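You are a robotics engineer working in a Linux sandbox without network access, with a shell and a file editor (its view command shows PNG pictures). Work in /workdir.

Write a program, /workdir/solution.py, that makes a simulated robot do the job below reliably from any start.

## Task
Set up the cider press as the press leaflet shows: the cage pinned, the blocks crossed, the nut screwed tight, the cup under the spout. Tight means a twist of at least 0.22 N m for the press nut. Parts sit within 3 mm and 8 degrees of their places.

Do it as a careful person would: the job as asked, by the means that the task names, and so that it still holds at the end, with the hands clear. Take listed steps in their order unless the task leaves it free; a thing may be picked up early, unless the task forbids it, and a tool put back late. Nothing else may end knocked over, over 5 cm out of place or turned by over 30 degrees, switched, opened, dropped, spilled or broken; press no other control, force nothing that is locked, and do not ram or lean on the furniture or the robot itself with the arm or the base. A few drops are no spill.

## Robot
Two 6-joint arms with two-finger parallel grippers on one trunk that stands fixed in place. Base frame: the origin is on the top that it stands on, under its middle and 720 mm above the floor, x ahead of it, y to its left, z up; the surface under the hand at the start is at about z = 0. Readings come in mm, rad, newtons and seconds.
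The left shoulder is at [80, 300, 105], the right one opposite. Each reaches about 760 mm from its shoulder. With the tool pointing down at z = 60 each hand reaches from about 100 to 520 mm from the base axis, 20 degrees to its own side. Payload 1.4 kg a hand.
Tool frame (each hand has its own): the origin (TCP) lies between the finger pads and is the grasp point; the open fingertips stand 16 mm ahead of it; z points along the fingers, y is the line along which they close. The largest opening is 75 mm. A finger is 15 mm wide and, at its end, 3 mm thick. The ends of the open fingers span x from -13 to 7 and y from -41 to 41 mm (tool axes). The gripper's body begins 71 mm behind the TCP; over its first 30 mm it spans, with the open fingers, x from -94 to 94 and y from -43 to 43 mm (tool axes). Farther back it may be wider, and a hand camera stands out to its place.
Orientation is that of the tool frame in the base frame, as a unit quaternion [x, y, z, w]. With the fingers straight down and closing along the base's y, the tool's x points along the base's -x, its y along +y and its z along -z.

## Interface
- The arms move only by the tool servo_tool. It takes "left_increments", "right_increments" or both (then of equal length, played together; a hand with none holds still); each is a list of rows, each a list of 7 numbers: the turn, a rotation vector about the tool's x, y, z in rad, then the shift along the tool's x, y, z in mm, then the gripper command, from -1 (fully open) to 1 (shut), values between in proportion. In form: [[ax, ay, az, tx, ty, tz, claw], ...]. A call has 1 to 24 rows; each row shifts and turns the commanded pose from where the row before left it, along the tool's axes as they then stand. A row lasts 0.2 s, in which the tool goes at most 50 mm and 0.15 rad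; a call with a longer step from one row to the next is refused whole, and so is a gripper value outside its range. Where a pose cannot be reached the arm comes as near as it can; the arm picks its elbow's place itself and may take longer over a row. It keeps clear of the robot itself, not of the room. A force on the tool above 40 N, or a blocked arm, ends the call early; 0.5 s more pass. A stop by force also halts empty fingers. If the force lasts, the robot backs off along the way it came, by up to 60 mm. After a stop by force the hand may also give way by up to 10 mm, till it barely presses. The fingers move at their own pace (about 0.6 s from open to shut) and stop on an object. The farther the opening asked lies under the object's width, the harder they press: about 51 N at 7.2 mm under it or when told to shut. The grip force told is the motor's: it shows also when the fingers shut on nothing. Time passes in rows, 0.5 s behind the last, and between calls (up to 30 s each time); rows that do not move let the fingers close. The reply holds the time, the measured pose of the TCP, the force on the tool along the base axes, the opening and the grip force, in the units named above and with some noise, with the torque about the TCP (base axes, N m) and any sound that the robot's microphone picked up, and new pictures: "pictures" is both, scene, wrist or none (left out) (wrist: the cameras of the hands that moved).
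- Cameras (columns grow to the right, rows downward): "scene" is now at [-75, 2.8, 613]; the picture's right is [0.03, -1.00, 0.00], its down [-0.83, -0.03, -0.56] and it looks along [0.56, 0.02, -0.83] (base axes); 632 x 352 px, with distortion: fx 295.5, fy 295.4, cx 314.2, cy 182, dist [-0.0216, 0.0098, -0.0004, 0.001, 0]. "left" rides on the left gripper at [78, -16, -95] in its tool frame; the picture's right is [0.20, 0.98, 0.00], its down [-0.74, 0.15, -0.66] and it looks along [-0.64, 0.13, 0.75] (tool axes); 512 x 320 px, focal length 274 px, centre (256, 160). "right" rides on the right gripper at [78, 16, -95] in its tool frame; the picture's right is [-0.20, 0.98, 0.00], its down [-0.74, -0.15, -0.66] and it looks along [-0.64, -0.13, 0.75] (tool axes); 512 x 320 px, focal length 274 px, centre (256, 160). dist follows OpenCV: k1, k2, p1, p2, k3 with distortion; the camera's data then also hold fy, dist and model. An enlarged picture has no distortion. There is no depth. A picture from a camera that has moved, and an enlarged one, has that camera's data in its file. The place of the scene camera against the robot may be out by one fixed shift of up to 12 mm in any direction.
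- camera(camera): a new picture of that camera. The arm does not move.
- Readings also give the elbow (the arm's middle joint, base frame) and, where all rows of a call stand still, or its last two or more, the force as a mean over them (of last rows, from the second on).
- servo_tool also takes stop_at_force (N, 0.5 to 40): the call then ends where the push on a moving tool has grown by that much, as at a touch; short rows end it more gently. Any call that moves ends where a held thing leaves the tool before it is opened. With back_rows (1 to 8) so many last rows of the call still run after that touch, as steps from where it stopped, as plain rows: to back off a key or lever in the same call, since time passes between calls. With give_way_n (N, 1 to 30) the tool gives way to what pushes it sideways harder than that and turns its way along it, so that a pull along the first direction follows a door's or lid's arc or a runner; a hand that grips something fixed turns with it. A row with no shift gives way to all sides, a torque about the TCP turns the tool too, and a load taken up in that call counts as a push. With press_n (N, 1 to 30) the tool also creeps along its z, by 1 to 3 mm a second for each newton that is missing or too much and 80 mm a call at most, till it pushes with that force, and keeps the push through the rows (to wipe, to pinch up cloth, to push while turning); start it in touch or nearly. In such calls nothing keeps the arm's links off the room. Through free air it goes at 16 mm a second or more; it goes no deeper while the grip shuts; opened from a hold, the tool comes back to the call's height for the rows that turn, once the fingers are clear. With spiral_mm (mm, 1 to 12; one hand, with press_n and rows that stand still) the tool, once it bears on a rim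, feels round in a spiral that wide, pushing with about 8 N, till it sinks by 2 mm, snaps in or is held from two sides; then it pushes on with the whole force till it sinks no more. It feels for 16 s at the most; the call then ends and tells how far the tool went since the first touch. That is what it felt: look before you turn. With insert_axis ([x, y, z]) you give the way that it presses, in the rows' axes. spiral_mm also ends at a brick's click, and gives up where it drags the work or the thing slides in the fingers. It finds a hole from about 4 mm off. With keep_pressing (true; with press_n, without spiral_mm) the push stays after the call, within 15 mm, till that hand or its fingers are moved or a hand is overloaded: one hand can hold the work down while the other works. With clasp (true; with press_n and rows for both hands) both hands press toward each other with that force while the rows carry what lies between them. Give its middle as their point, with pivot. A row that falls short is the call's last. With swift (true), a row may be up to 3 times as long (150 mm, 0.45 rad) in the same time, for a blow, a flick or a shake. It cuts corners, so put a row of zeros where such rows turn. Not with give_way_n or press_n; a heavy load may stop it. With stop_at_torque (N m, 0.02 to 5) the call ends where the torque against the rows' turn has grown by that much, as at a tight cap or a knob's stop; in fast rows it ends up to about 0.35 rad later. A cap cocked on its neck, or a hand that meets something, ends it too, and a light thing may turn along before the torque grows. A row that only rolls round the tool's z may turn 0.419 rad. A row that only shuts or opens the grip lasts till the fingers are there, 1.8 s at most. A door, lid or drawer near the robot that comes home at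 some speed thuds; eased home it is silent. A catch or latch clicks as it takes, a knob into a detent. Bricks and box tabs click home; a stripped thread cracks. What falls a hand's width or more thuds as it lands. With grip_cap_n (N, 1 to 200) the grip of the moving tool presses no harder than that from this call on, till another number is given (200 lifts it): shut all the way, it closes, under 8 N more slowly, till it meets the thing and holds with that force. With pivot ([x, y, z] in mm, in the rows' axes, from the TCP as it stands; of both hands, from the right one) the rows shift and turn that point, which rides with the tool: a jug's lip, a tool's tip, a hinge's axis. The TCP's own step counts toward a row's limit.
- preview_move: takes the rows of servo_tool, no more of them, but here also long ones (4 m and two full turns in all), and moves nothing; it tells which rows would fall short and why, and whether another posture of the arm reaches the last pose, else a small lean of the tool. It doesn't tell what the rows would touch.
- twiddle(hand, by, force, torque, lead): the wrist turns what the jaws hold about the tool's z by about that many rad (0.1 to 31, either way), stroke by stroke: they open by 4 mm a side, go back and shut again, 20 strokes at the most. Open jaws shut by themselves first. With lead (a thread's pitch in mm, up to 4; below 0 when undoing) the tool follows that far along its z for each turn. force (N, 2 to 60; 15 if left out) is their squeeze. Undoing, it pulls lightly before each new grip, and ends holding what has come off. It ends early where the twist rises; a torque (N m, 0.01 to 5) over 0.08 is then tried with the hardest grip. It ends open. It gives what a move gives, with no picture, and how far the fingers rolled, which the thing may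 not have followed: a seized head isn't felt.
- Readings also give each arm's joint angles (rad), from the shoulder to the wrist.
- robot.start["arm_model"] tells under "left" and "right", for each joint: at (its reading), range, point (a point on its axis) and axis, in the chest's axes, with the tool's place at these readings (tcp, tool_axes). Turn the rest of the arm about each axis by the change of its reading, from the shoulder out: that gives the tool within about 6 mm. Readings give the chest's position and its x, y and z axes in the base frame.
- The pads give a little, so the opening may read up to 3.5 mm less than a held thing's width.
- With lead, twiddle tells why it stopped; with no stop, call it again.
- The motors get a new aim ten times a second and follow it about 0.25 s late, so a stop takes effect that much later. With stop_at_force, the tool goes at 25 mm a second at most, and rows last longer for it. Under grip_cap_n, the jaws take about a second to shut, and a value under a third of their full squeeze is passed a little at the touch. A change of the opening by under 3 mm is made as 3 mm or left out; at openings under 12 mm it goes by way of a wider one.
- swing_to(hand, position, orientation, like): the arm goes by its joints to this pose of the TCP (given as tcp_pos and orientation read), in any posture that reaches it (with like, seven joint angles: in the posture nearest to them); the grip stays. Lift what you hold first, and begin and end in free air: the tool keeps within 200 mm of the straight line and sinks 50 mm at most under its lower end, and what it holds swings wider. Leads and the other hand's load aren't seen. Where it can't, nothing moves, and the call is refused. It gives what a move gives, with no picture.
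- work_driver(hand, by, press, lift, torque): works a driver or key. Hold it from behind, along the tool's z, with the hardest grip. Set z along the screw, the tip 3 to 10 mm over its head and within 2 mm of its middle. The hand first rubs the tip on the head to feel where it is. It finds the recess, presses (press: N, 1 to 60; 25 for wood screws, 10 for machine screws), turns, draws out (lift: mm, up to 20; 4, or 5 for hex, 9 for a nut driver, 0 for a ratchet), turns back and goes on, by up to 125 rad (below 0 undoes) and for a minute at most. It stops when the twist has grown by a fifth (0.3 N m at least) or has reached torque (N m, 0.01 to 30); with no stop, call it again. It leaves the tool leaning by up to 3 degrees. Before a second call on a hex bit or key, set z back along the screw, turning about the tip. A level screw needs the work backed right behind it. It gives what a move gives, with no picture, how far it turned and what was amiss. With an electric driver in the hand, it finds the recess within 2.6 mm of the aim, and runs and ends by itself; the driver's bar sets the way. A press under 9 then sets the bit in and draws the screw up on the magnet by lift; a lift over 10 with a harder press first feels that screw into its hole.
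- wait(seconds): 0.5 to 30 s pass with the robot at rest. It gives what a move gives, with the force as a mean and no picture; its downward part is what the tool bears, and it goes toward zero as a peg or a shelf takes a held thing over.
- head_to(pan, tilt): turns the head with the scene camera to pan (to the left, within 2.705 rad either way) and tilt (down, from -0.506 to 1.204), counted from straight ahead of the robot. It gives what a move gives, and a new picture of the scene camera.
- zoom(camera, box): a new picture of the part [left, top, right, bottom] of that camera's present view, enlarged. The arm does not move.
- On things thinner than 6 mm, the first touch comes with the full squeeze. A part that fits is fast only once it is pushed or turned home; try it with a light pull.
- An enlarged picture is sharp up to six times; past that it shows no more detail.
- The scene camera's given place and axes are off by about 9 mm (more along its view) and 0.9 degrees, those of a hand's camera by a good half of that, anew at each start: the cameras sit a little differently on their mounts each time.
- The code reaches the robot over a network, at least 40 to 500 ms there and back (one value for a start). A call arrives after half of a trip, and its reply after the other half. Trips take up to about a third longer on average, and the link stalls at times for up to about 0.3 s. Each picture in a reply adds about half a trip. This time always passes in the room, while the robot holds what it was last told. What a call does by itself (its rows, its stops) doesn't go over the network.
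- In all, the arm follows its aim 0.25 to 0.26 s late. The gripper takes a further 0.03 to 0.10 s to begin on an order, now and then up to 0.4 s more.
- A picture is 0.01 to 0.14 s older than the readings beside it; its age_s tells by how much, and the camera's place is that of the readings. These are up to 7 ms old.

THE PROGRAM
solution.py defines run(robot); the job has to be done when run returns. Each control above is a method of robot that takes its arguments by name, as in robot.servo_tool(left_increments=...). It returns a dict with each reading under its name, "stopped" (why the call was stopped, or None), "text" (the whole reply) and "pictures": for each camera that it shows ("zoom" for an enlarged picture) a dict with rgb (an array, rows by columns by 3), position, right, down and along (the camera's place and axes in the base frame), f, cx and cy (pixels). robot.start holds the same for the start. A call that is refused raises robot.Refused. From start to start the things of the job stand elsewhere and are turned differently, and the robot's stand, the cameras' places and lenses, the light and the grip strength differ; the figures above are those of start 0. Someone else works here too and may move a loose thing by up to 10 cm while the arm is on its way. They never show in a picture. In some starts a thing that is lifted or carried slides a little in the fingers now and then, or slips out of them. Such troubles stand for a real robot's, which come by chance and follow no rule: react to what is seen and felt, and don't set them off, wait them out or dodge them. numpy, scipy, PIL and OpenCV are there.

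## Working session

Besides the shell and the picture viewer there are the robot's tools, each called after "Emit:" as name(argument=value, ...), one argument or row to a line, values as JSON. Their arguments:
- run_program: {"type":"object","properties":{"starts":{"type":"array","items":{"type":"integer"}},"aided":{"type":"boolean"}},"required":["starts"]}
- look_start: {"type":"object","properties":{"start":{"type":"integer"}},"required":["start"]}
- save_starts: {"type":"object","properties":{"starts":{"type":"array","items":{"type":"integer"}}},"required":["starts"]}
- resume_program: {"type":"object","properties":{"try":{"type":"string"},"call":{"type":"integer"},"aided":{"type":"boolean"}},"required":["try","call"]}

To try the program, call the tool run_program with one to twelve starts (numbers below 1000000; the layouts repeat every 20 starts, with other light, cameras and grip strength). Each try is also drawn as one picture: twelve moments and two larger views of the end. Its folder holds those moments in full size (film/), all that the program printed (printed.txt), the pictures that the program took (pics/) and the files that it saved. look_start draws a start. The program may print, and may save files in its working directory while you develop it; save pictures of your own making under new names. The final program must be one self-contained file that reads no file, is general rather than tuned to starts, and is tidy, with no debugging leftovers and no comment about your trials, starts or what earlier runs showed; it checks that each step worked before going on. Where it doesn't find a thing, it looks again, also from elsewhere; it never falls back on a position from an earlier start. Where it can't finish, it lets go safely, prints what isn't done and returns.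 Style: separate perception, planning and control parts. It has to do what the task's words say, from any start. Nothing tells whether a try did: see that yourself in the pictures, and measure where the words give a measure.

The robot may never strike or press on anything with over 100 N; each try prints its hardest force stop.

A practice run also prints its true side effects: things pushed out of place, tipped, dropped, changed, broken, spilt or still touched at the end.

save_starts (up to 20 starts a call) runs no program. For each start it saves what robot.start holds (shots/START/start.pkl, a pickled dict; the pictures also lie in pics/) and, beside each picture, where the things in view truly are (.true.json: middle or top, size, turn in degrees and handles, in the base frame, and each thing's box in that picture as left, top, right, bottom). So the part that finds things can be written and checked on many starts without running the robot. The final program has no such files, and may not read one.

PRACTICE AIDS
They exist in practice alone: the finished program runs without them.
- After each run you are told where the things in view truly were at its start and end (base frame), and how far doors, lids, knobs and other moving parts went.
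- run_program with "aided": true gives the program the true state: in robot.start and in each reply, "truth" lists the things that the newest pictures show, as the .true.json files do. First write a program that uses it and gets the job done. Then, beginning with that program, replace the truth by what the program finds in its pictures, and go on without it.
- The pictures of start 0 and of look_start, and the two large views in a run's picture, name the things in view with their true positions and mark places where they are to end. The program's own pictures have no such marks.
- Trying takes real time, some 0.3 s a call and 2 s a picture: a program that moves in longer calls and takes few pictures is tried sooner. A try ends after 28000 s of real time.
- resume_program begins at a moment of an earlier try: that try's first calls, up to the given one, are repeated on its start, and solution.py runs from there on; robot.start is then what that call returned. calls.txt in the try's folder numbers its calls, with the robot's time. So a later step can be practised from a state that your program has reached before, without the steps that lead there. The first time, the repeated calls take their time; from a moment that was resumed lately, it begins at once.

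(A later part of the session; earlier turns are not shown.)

```bash
cd /workdir; ls runs/027_start148/pics | grep png | awk -F_ '$1>=620 && $1<=700' | tr '\n' ' '; echo; sed -n 2085,2148p solution.py; sed -n 2940,3140p solution.py
```

```text
621_left.png 625_left.png 626_zoom.png 635_left.png 636_zoom.png 638_left.png 639_zoom.png 646_left.png 647_zoom.png 650_zoom.png 651_zoom.png 652_zoom.png 653_zoom.png 654_zoom.png 655_zoom.png 656_zoom.png 657_zoom.png 658_zoom.png 659_zoom.png 660_zoom.png 661_zoom.png 662_zoom.png 663_zoom.png 664_zoom.png 667_right.png 669_right.png 671_right.png 675_left.png 679_right.png 681_right.png 683_right.png 685_right.png 687_right.png 691_zoom.png 692_zoom.png 693_zoom.png 694_zoom.png 695_zoom.png 696_zoom.png 697_zoom.png 698_zoom.png 699_zoom.png 700_zoom.png 
        """The first move of the best way to bring a thing to a site; None if there is none."""
        plan = self.transfer(pick, place)
        if upright(pick.goal()) or (plan and plan.cost < 6):
            return plan
        plans = [plan, self.tipping(pick)]
        return min(filter(None, plans), key=lambda p: p.cost) if any(plans) else self.turning_round(pick, place)

    def aside(self, thing, grip, preferred=()):
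        """A site where a held thing can be put down; None if there is none."""
        sites = (self.spot_site(thing, spot, RELEASE_ROOM) for spot in itertools.chain(preferred, self.spots(thing)))
        return next((site for site in sites if site.best(thing.hand, grip)[0] < 4), None)

    # ---- sliding what no grip reaches

    def slid(self, thing, point, shift):
        """A thing's pose when it has come to rest after a fingertip has taken this point of it along the table."""
        T, shape, turn = self.world.pose(thing), thing.shape, 0.0
        lever = (point - self.world.centre(thing)) * [1, 1, 0]
        for _ in range(8):
            turn += np.cross(rz(turn) @ lever, shift / 8)[2] / (lever @ lever + (0.55 * shape.levers[2]) ** 2)
        T = pose(point + shift - rz(turn) @ lever, rz(turn) @ (rz(heading(T)) if upright(T) else T[:3, :3])) @ pose(-shape.centre)
        skin = apply(T, shape.skin)
        return shifted(T, (np.median(self.world.ground(skin)) - skin[:, 2].min()) * UP)

    def contacts(self, thing):
        """Where a fingertip can take a thing along, in its hole or else at its side, as (point, direction)."""
        T, shape = self.world.pose(thing), thing.shape
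        if thing.kind in HOLED and upright(T):
            return [(apply(T, 2 * shape.centre) - 3 * UP, turn[:3, 0]) for turn in turns(12)]
        corners = apply(T, shape.hull)
        corners = corners[ConvexHull(corners[:, :2]).vertices] * [1, 1, 0]
        sides = np.roll(corners, -1, 0) - corners
        k, share = spread_over(np.linalg.norm(sides, axis=1), 16)
        height = self.world.ground(apply(T, shape.skin)).max() + 4 + TIP_DIP
        return [(corner + height * UP, rz(turn) @ np.cross(UP, unit(side)))
                for corner, side in zip(corners[k] + share[:, None] * sides[k], sides[k]) for turn in (0, 0.45, -0.45)]

    def slides(self, thing):
        """The free ways to slide a thing, as (point, shift, its pose after that), the handiest first."""
        world, T, shape = self.world, self.world.pose(thing), thing.shape
        floor, found = np.quantile(world.ground(apply(T, shape.skin)), 0.7), []
        others = Solids.joined([STAND] + [world.solids(t) for t in world.things if t is not thing and t.kind not in BOARDS])
        least, inside = min(5, world.solids(thing).gap_to(others) - 1), min(110, world.table_room(world.centre(thing)) - 3)
        for (point, direction), length in itertools.product(self.contacts(thing), (20, 35, 55, 80, 110)):
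            path = [self.slid(thing, point, share * length * direction) for share in (0.3, 0.6, 1)]
            grounds, end = [world.ground(apply(P, shape.skin)) for P in path[1:]], apply(path[-1], shape.centre)[:2]
            turn = abs(wrap(heading(path[-1] @ inv(self.slid(thing, point, 0 * direction)))))
            if turn < 0.9 and np.max(grounds) < floor + 4 and world.table_room(end) > inside:
                if all(shape.solids.at(shifted(P, 2 * UP)).gap_to(others) > least for P in path):
                    cost = norm(end - [400, 20]) + 0.7 * abs(length - 35) + 300 * (np.ptp(grounds[1]) > 2)
                    found.append((cost, point, length * direction, path[-1]))
        return [f[1:] for f in sorted(found, key=lambda f: f[0])]

    def pointers(self, thing, point, direction):
        """The hands and their poses with the shut fingers' tip ready to take a point of a thing along."""
        own = self.world.solids(thing)
        for lean, turn, hand in itertools.product((0.4, 0.55, 0.25, 0.7, 0, -0.3, -0.5, -0.65), POINTING_TURNS, SIDE):
            T = pointing(hand, point, turn, lean)
            starts = (shifted(T, -lead * direction) for lead in range(6, 40, 4))
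            if self.effort(hand, T) < 3 and not (thing.kind in HOLED and upright(self.world.pose(thing))):
                T = next((S for S in starts if gripper_solids(hand, 0).at(shifted(S, -TIP_DIP * UP)).gap_to(own, 6) > 4), None)
            if T is not None and self.effort(hand, T) < 1.5:
                yield hand, T

        thing = self.occupant(step)
        if not thing or step.kind is NUT:
            return bool(thing) and self.firm_strokes >= FIRM_STROKES and abs(self.height(thing) - NUT_SEAT) < 3
        sideways, upward, angle = step.misfit(self.world.pose(thing), self.goal(step))
        share = 0.95 if step.kind in GUIDED or self.covers(step) else np.clip(0.45 + 0.15 * step.tries, 0.8 * step.passed, 0.95)
        fits = sideways < (5 if step.kind in GUIDED else 3 * share) and abs(upward) < 3 + 2 * step.passed and angle < 0.14 * share
        step.passed |= fits
        return fits

    def covers(self, step):
        """The steps whose parts lie on top of this one's, the highest first."""
        return [other for other in reversed(self.steps) if other.lies_on(step) and self.occupant(other)]

    def pushed_off(self, step):
        """Tells whether the middle of a cage half is too far off, while no block is yet in the way of putting it right."""
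        if step.kind not in HALVES or not (half := self.occupant(step)) or any(self.occupant(s) for s in self.steps if s.kind is BLOCK):
            return False
        return norm((self.world.centre(half) - apply(self.world.pose(self.press()) @ step.place, half.shape.centre))[:2]) > 2.4

    def locked(self, step):
        """The pins hold the cage, and the nut holds the stack."""
        holders = [s for s in self.steps if s.kind is (PIN if step.kind in HALVES else NUT if step.kind in STACKED else None)]
        return bool(holders) and all(map(self.occupant, holders)) and not self.pushed_off(step)

    def next_step(self):
        """The first step that is not done. A part that lies about right is left so once its tries are spent."""
        for step in self.steps:
            if not (self.in_place(step) or self.locked(step) or (step.tries == MOST_TRIES and self.occupant(step))):
                return step

    def way(self, step):
        """The shifts by which a part comes to its place. A lid has to pass both the spindle and the cage."""
        goal, aside = self.goal(step), np.zeros(3)
        if step.kind is LID and all(halves := self.halves()):
            aside[:2] = 0.5 * np.mean([(self.world.pose(half) - goal)[:2, 3] for half in halves], axis=0)
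        return step.way @ goal[:3, :3].T + aside

    def landmarks(self, step):
        """The press, and the parts that a step's part has to fit between."""
        kinds = HALVES + (LID,) if step.kind is LID else HALVES if step.kind in HALVES + (PIN,) else ()
        return [self.press(), *filter(None, (self.occupant(s) for s in self.steps if s.kind in kinds and s is not step))]

    def site(self, step, thing, way=None, turned=None):
        return Site(self.planner, thing, lambda: self.goal(step), self.way(step) if way is None else way, RELEASE_ROOM,
                    turned or step.spins, self.landmarks(step))

    # ---- doing a step

    def plan(self, step):
        """The best way to bring a part to a step's place. One that lies on the press comes first."""
        world, planner, there = self.world, self.planner, self.occupant(step)
        picks = [planner.pick_site(there, self.way(step))] if there else map(planner.pick_site, self.loose(step.kind))
        axis, plans = world.pose(self.press())[:2, 3], [planner.bringing(pick, self.site(step, pick.thing)) for pick in picks]
        return min(filter(None, plans), default=None,
                   key=lambda plan: plan.cost - 10 * (norm(world.centre(plan.thing)[:2] - axis) < 105))

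    def pull_near(self, kind):
        for thing in self.loose(kind) if kind is not PIN else ():
            if how := self.planner.drag(thing):
                return self.skills.drag(thing, *how)

    def dare_more(self, _):
        self.planner.least_room = SCANT_ROOM

    def make_room(self):
        """Parts that lie so near the press that it would bar the hand once it is built up are moved away first."""
        world, planner, press = self.world, self.planner, self.world.pose(self.press())
        for kind, step in {step.kind: step for step in self.steps[2:]}.items():
            ahead = [s.kind.shape.solids.at(press @ s.place) for s in self.steps[:self.steps.index(step)]]
            for thing in self.loose(kind):
                if norm((world.centre(thing) - press[:3, 3])[:2]) < 290 and not planner.taking(planner.pick_site(thing, ahead=ahead), 3.5):
                    if plan := planner.transfer(planner.pick_site(thing), self.site(step, thing), ahead):
                        self.skills.take(plan)
                        self.skills.put(planner.spot_site(thing, plan.spot, RELEASE_ROOM), surely=False)

    def bring(self, step):
        """Takes a part, anew from a spot on the table if no one grip will do, and puts it in its place."""
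        skills = self.skills
        for _ in range(5):
            self.planner.least_room = USUAL_ROOM
            plan = self.plan(step)
            for remedy in (self.look_again, self.pull_near, self.dare_more, self.pull_near):
                if not plan:
                    remedy(step.kind)
                    plan = self.plan(step)
            if not plan:
                raise Trouble(f"no {step.kind.name} is found within reach")
            skills.take(plan)
            if plan.spot is None:
                return skills.put(self.site(step, plan.thing))
            skills.put(self.planner.spot_site(plan.thing, plan.spot, RELEASE_ROOM), surely=False)
            if tilt(plan.spot) > 0.1:
                plan.thing.fallen = True
                self.recover()
        raise Trouble(f"no grip on the {step.kind.name} suits its place")

    def take_up(self, thing, way):
        plan = self.planner.taking(self.planner.pick_site(thing, way))
        if not plan:
            raise Trouble(f"the fingers cannot get at the {thing.kind.name}")
        self.skills.take(plan)

    def adjust(self, step, thing):
        """Lifts a part a little and puts it right."""
        self.take_up(thing, [3 * UP])
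        return self.skills.put(self.site(step, thing, [3 * UP], [step.nearest_spin(self.world.pose(thing), self.goal(step))]))

    def screw(self, step, nut):
        """Runs the nut down till about a turn is left, and does the rest in a grip, which does not push the press."""
        def turns_left():
            return (min(self.height(nut), THREAD_START - PITCH * nut.turns) - NUT_SEAT) / PITCH

        self.watcher.find_turn(nut, [self.watcher.scene_picture(self.world.centre(nut), 65)])
        for _ in range(MOST_NUT_MOVES):
            if turns_left() > 1.5:
                self.skills.stir(nut, 2 * np.pi * min(turns_left() - 0.85, 3.0), self.landmarks(step))
            else:
                self.firm_strokes += self.skills.stroke(nut, self.landmarks(step))
                if self.firm_strokes >= FIRM_STROKES:
                    return
        raise Trouble("the nut does not seat")

    def do(self, step):
        thing = self.occupant(step)
        sideways, upward, angle = step.misfit(self.world.pose(thing), self.goal(step)) if thing else (np.inf,) * 3
        if step.kind is NUT and thing and (thing.turns or (sideways < 3 and upward < 3 and angle < 0.12)):
            return self.screw(step, thing)
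        for other in self.covers(step):
            if cover := self.occupant(other):
                other.passed = False
                self.take_up(cover, self.way(other))
                self.skills.set_down(cover)
        near = sideways < 8 and abs(upward) < 3 and step.kind not in (PIN, NUT)
        if not (self.adjust(step, thing) if near else self.bring(step)):
            raise Trouble(f"{step.name} does not show in its place")

    def recover(self):
        """Gets the hands free and clear, and looks at everything anew."""
        world, skills, watcher = self.world, self.skills, self.watcher
        for hand in SIDE:
            skills.withdraw(hand)
            if self.arms.load[hand]:
                skills.set_down(self.arms.load[hand])
        skills.park()
        world.jolt(1.0, 0.02)
        for thing in [thing for thing in world.things if thing.fallen]:
            world.things.remove(thing)
            watcher.fallen.add(thing.kind)
            watcher.search_fall(world.centre(thing))
        watcher.survey()

    def advance(self):
        """Does the first step that is not done. Tells whether there is more to do."""
        if not self.world.of_kind(PRESS):
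            self.look_for(PRESS)
        self.review()
        step = self.next_step()
        if not step or step.tries == MOST_TRIES:
            return False
        if step is self.steps[0]:
            self.make_room()
        unsure = any(thing.evidence < GOOD_FIND for thing in self.loose(step.kind))
        if step.tries in ((1, 3, 5, 7) if unsure else (2, 4, 6)) and not self.occupant(step):
            self.look_again(step.kind)
        step.tries, step.passed = step.tries + 1, False
        self.do(step)
        return True

    def leave(self):
        """Lets go of whatever is still held, as low as the hand gets, and takes the hands clear."""
        for hand in SIDE:
            if self.arms.load[hand]:
                thing = self.arms.load[hand]
                drop = apply(self.world.pose(thing), thing.shape.hull)[:, 2].min()
                self.arms.glide(hand, [shifted(self.world.tool(hand), -drop * UP)], SLOW, stop_at_force=8)
                self.arms.release(hand, self.arms.width[hand] + PICK_ROOM)
                self.skills.withdraw(hand)
        self.skills.park()

    def report(self):
        found = self.world.of_kind(PRESS)
        left = [step.name for step in self.steps if not (found and self.in_place(step))]
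        print("Not done: " + ", ".join(left) + "." if left else "The press is set up.")

    def run(self):
        action, troubles = self.begin, 0
        while action and troubles < MOST_TROUBLES:
            try:
                action = None if action() is False else self.advance
            except Exception as trouble:  # whatever went wrong, the hands are freed and the scene is looked at anew
                print(f"Trouble: {trouble}.")
                action, troubles = self.recover, troubles + 1
        try:
            self.leave()
        except Exception as trouble:
            print(f"Trouble: {trouble}.")
        self.report()


def run(robot):
    Job(robot).run()
```

```bash
cd /workdir; python3 - <<'E'
from PIL import Image, ImageDraw
import glob
names=['625_left','626_zoom','635_left','636_zoom','638_left','639_zoom','646_left','647_zoom','675_left']
ims=[Image.open(f'runs/027_start148/pics/{n}.png').convert('RGB') for n in names]
W,H=512,320
s=Image.new('RGB',(W*3,H*3))
for i,(n,im) in enumerate(zip(names,ims)):
    im=im.copy(); im.thumbnail((W,H)); d=ImageDraw.Draw(im); d.text((4,4),n,fill=(255,255,0)); s.paste(im,((i%3)*W,(i//3)*H))
s.save('tmp/m148.png')
E
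ls runs/027_start148/film; sed -n 2470,2614p solution.py
```

```text
00_0s.png
01_48s.png
02_102s.png
03_141s.png
04_224s.png
05_343s.png
06_536s.png
07_701s.png
08_865s.png
09_1032s.png
10_1286s.png
11_1549s.png
        self.load[hand] = None

    def hand_over(self, hand):
        """Lets the ground take over the load's weight."""
        if self.borne[hand][0]:
            self.play(hand, [self.world.read[hand]] * 3, bear=False)

    def release(self, hand, gap):
        self.hand_over(hand)
        self.unload(hand)
        self.move_fingers(hand, gap)


# ======================================================================================
# Control: taking, putting and screwing, guided by the pictures
# ======================================================================================

SEATED_TWIST, MOST_TWIST = 0.25, 1.0  # N m of growth in the reading, which holds the joints' own friction too
HUB_SQUEEZE = 52.0  # N; with this the pads slip round the nut's hub at about twice the twist that is asked
FREE_HEIGHT = 360.0  # mm; up there a hand and its load are clear of everything
MOST_TIPPING = 0.12  # rad; of a load in the fingers, on its way into its place
LAST_TURN = 0.5  # rad; so far the pads can slip round the hub without meeting a wing


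class Skills:
    def __init__(self, world, watcher, planner, arms):
        self.world, self.watcher, self.planner, self.arms = world, watcher, planner, arms
        self.origin = []  # the place on the table that the load came from, if it did
        self.source = (np.eye(4), False)  # the tool's pose when it took the load; whether that was a part of the press

    # ---- getting about

    def go(self, hand, q):
        other = next(h for h in SIDE if h != hand)
        for mover, goal in ((other, PARK), (hand, q)):
            if not self.planner.parked(mover) if goal is PARK else abs(self.world.joints(mover) - goal).max() > 0.01:
                self.arms.travel(mover, self.planner.route(mover, goal, self.arms.load[mover]))

    def go_to(self, hand, T):
        if joint_room(self.planner.posture(hand, T)) < -0.02:
            raise Trouble("a pose is out of reach")
        self.go(hand, inverse(hand, T))

    def park(self):
        self.go("left", PARK)

    def unfold(self):
        """From the start, both arms go up and back, out of the head's view."""
        world, arms = self.world, self.arms
        for hand in SIDE:
            arms.follow(hand, [(shifted(world.read[hand], 70 * UP) @ pose(R=ry(-0.45)), FAST)])
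            arms.travel(hand, [(world.joints(hand) + (PARK - world.joints(hand)) * n / 12, 1.0) for n in range(1, 13)])

    def withdraw(self, hand):
        """Takes a hand up from whatever it is at. A load that has hardly left its place stays there."""
        world, arms, thing = self.world, self.arms, self.arms.load[hand]
        if not self.planner.parked(hand):
            arms.relax(hand)
            if thing and arms.miss(hand, self.source[0], 1) < 9:
                arms.glide(hand, self.source[:1], SLOW)
                arms.release(hand, arms.width[hand] + RELEASE_ROOM)
                thing.fitted = self.source[1]
            elif not thing and arms.claw[hand] == 1 and world.gap[hand] > 3:
                arms.move_fingers(hand, world.gap[hand] + 10)
            if world.tool(hand)[2, 3] < FREE_HEIGHT:
                arms.travel(hand, [(raised(hand, world.joints(hand), height), 0.2) for height in (20, 40)])

    def back_off(self, hand, near):
        """Takes the fingers out by way of a near pose, to where the hand's camera sees what they have left."""
        hover = self.planner.hover_pose(hand, near, round(self.world.gap[hand]), self.planner.obstacles(hand))
        self.arms.glide(hand, [near, hover], 9)

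    def look_from(self, hand, point, distance=330.0):
        """Brings a hand's camera to see a point and gives its picture; None if there is no such view."""
        q = self.planner.view(hand, np.array(point, float), distance)
        if q is not None:
            self.arms.set_gap(hand, 75)
            self.go(hand, q)
            return self.watcher.hand_picture(hand)

    def fail(self, hand, tool, why):
        """Gives up a move. The planner then prefers other poses of the tool, and the arm's place is checked anew."""
        self.planner.shunned.append((hand, tool))
        self.world.distrust(hand)
        raise Trouble(why)

    def approach(self, hand, T, tool):
        """Goes to a pose from which the hand is to go on to a tool pose."""
        try:
            self.go_to(hand, T)
        except Trouble as trouble:
            self.fail(hand, tool, str(trouble))

    # ---- taking

    def grasp(self, hand, thing, grip, squeeze):
        """Brings the open fingers round a thing, looking on the way, and shuts them."""
        world, planner, arms, name = self.world, self.planner, self.arms, thing.kind.name
        planned = world.pose(thing)

        def check_place():
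            if thing.lost or norm((world.pose(thing) - planned)[:3, 3]) > 14:
                raise Trouble(f"the {name} is not where it was")

        def check_room(room):
            if room < -3.5:
                raise Trouble(f"there is no room for the fingers at the {name}")

        if world.doubt(hand, planned @ grip.tool) > 4:
            if picture := self.look_from(hand, world.centre(thing), 260):
                self.watcher.observe(picture, [thing], most=8)
                check_place()
        wide = grip.opening(PICK_ROOM)
        arms.set_gap(hand, wide)
        hover = planner.hover_pose(hand, near_pose(world.pose(thing), grip), wide, planner.obstacles(hand))
        self.approach(hand, hover, planned @ grip.tool)
        self.watcher.look(hand, [thing])
        check_place()
        near = near_pose(world.pose(thing), grip)
        check_room(planner.clearance(hand, inverse(hand, near, stretch=True), wide, planner.obstacles(hand, [thing])))
        arms.glide(hand, [near])
        shown = self.watcher.sees(hand, thing)
        check_place()
        T = world.pose(thing)
        if not shown:
            self.fail(hand, T @ grip.tool, f"the {name} does not show before the fingers")
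        check_room(planner.pick_site(thing, [10 * UP]).clearance(hand, grip, T))
        arrived = arms.settle(hand, near_pose(T, grip), 2.0, 25)
        if not arrived or arms.glide(hand, [T @ grip.tool], SLOW, stop_at_force=TOUCH) or not arms.settle(hand, T @ grip.tool, 1.1):
            self.fail(hand, T @ grip.tool, f"the fingers did not get to the {name}")
        if not arms.shut(hand, grip, squeeze):
            self.fail(hand, T @ grip.tool, f"the fingers did not shut well on the {name}")

    def take(self, plan):
        world, arms, hand, thing = self.world, self.arms, plan.hand, plan.thing
        fitted = thing.fitted
        world.turn_frame(thing, plan.spin)
        self.grasp(hand, thing, plan.grip, CUP_SQUEEZE if thing.kind is CUP else FULL_SQUEEZE)
        self.origin, self.source = [] if fitted else [world.pose(thing)], (world.tool(hand), fitted)
        arms.take_load(hand, thing, plan.grip)
        way = [shifted(world.tool(hand), shift) for shift in reversed(plan.way)]
        if arms.glide(hand, way, 8, stop_at_force=30 if fitted else None) or norm((world.tool(hand) - way[-1])[:3, 3]) > 20:
            raise Trouble(f"the {thing.kind.name} does not come free")
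        self.watcher.look(hand, [thing])
```

View /workdir/tmp/m148.png

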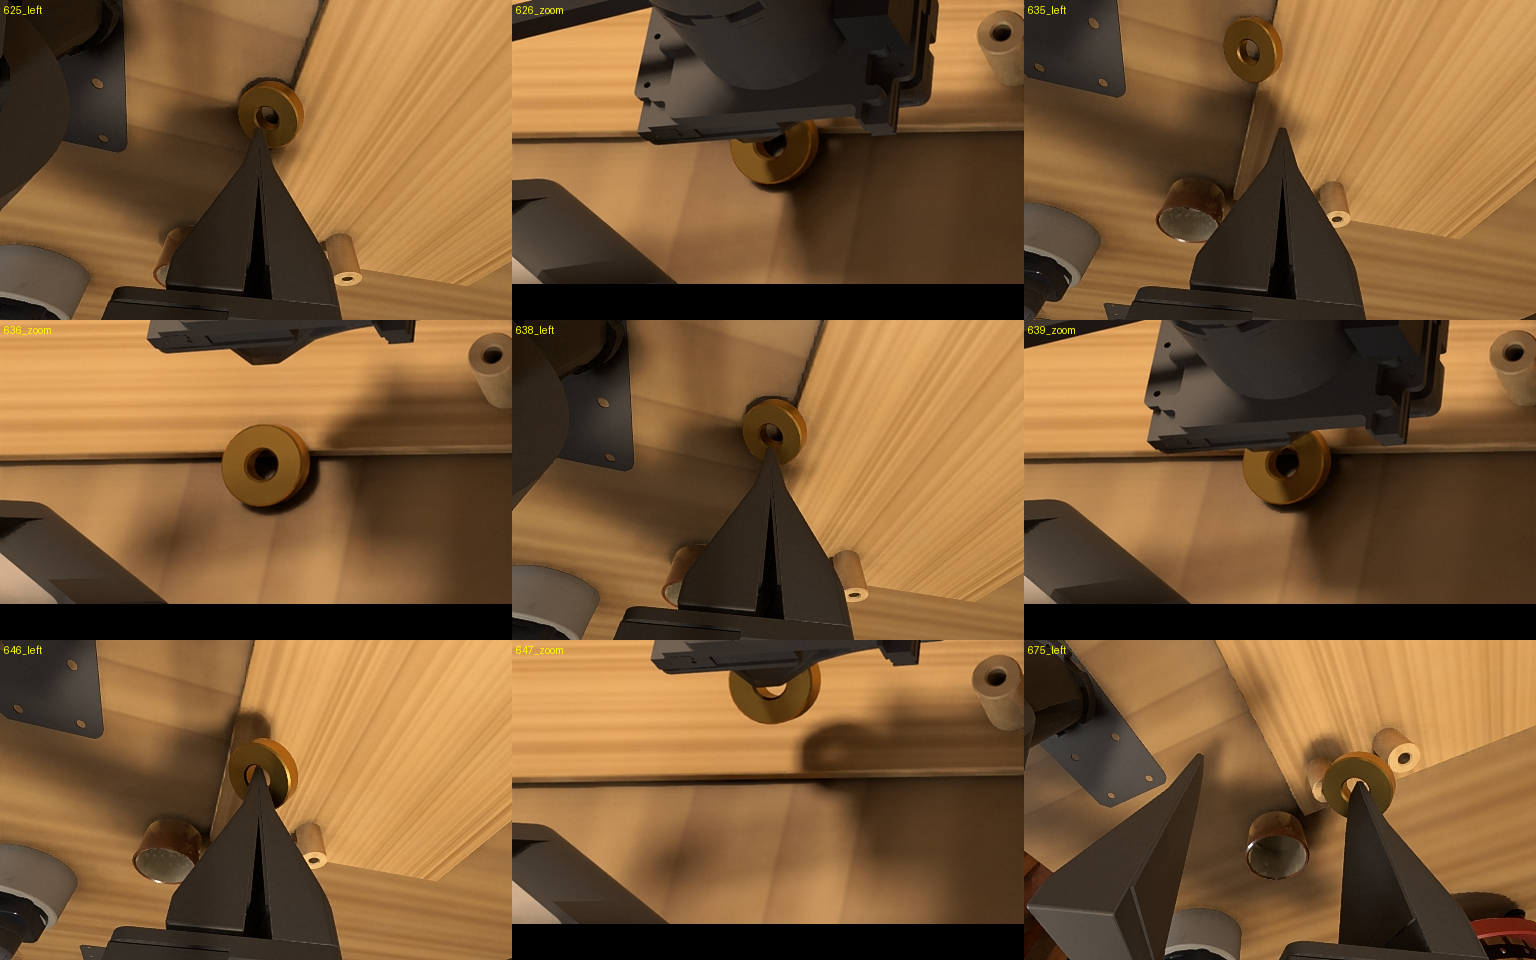

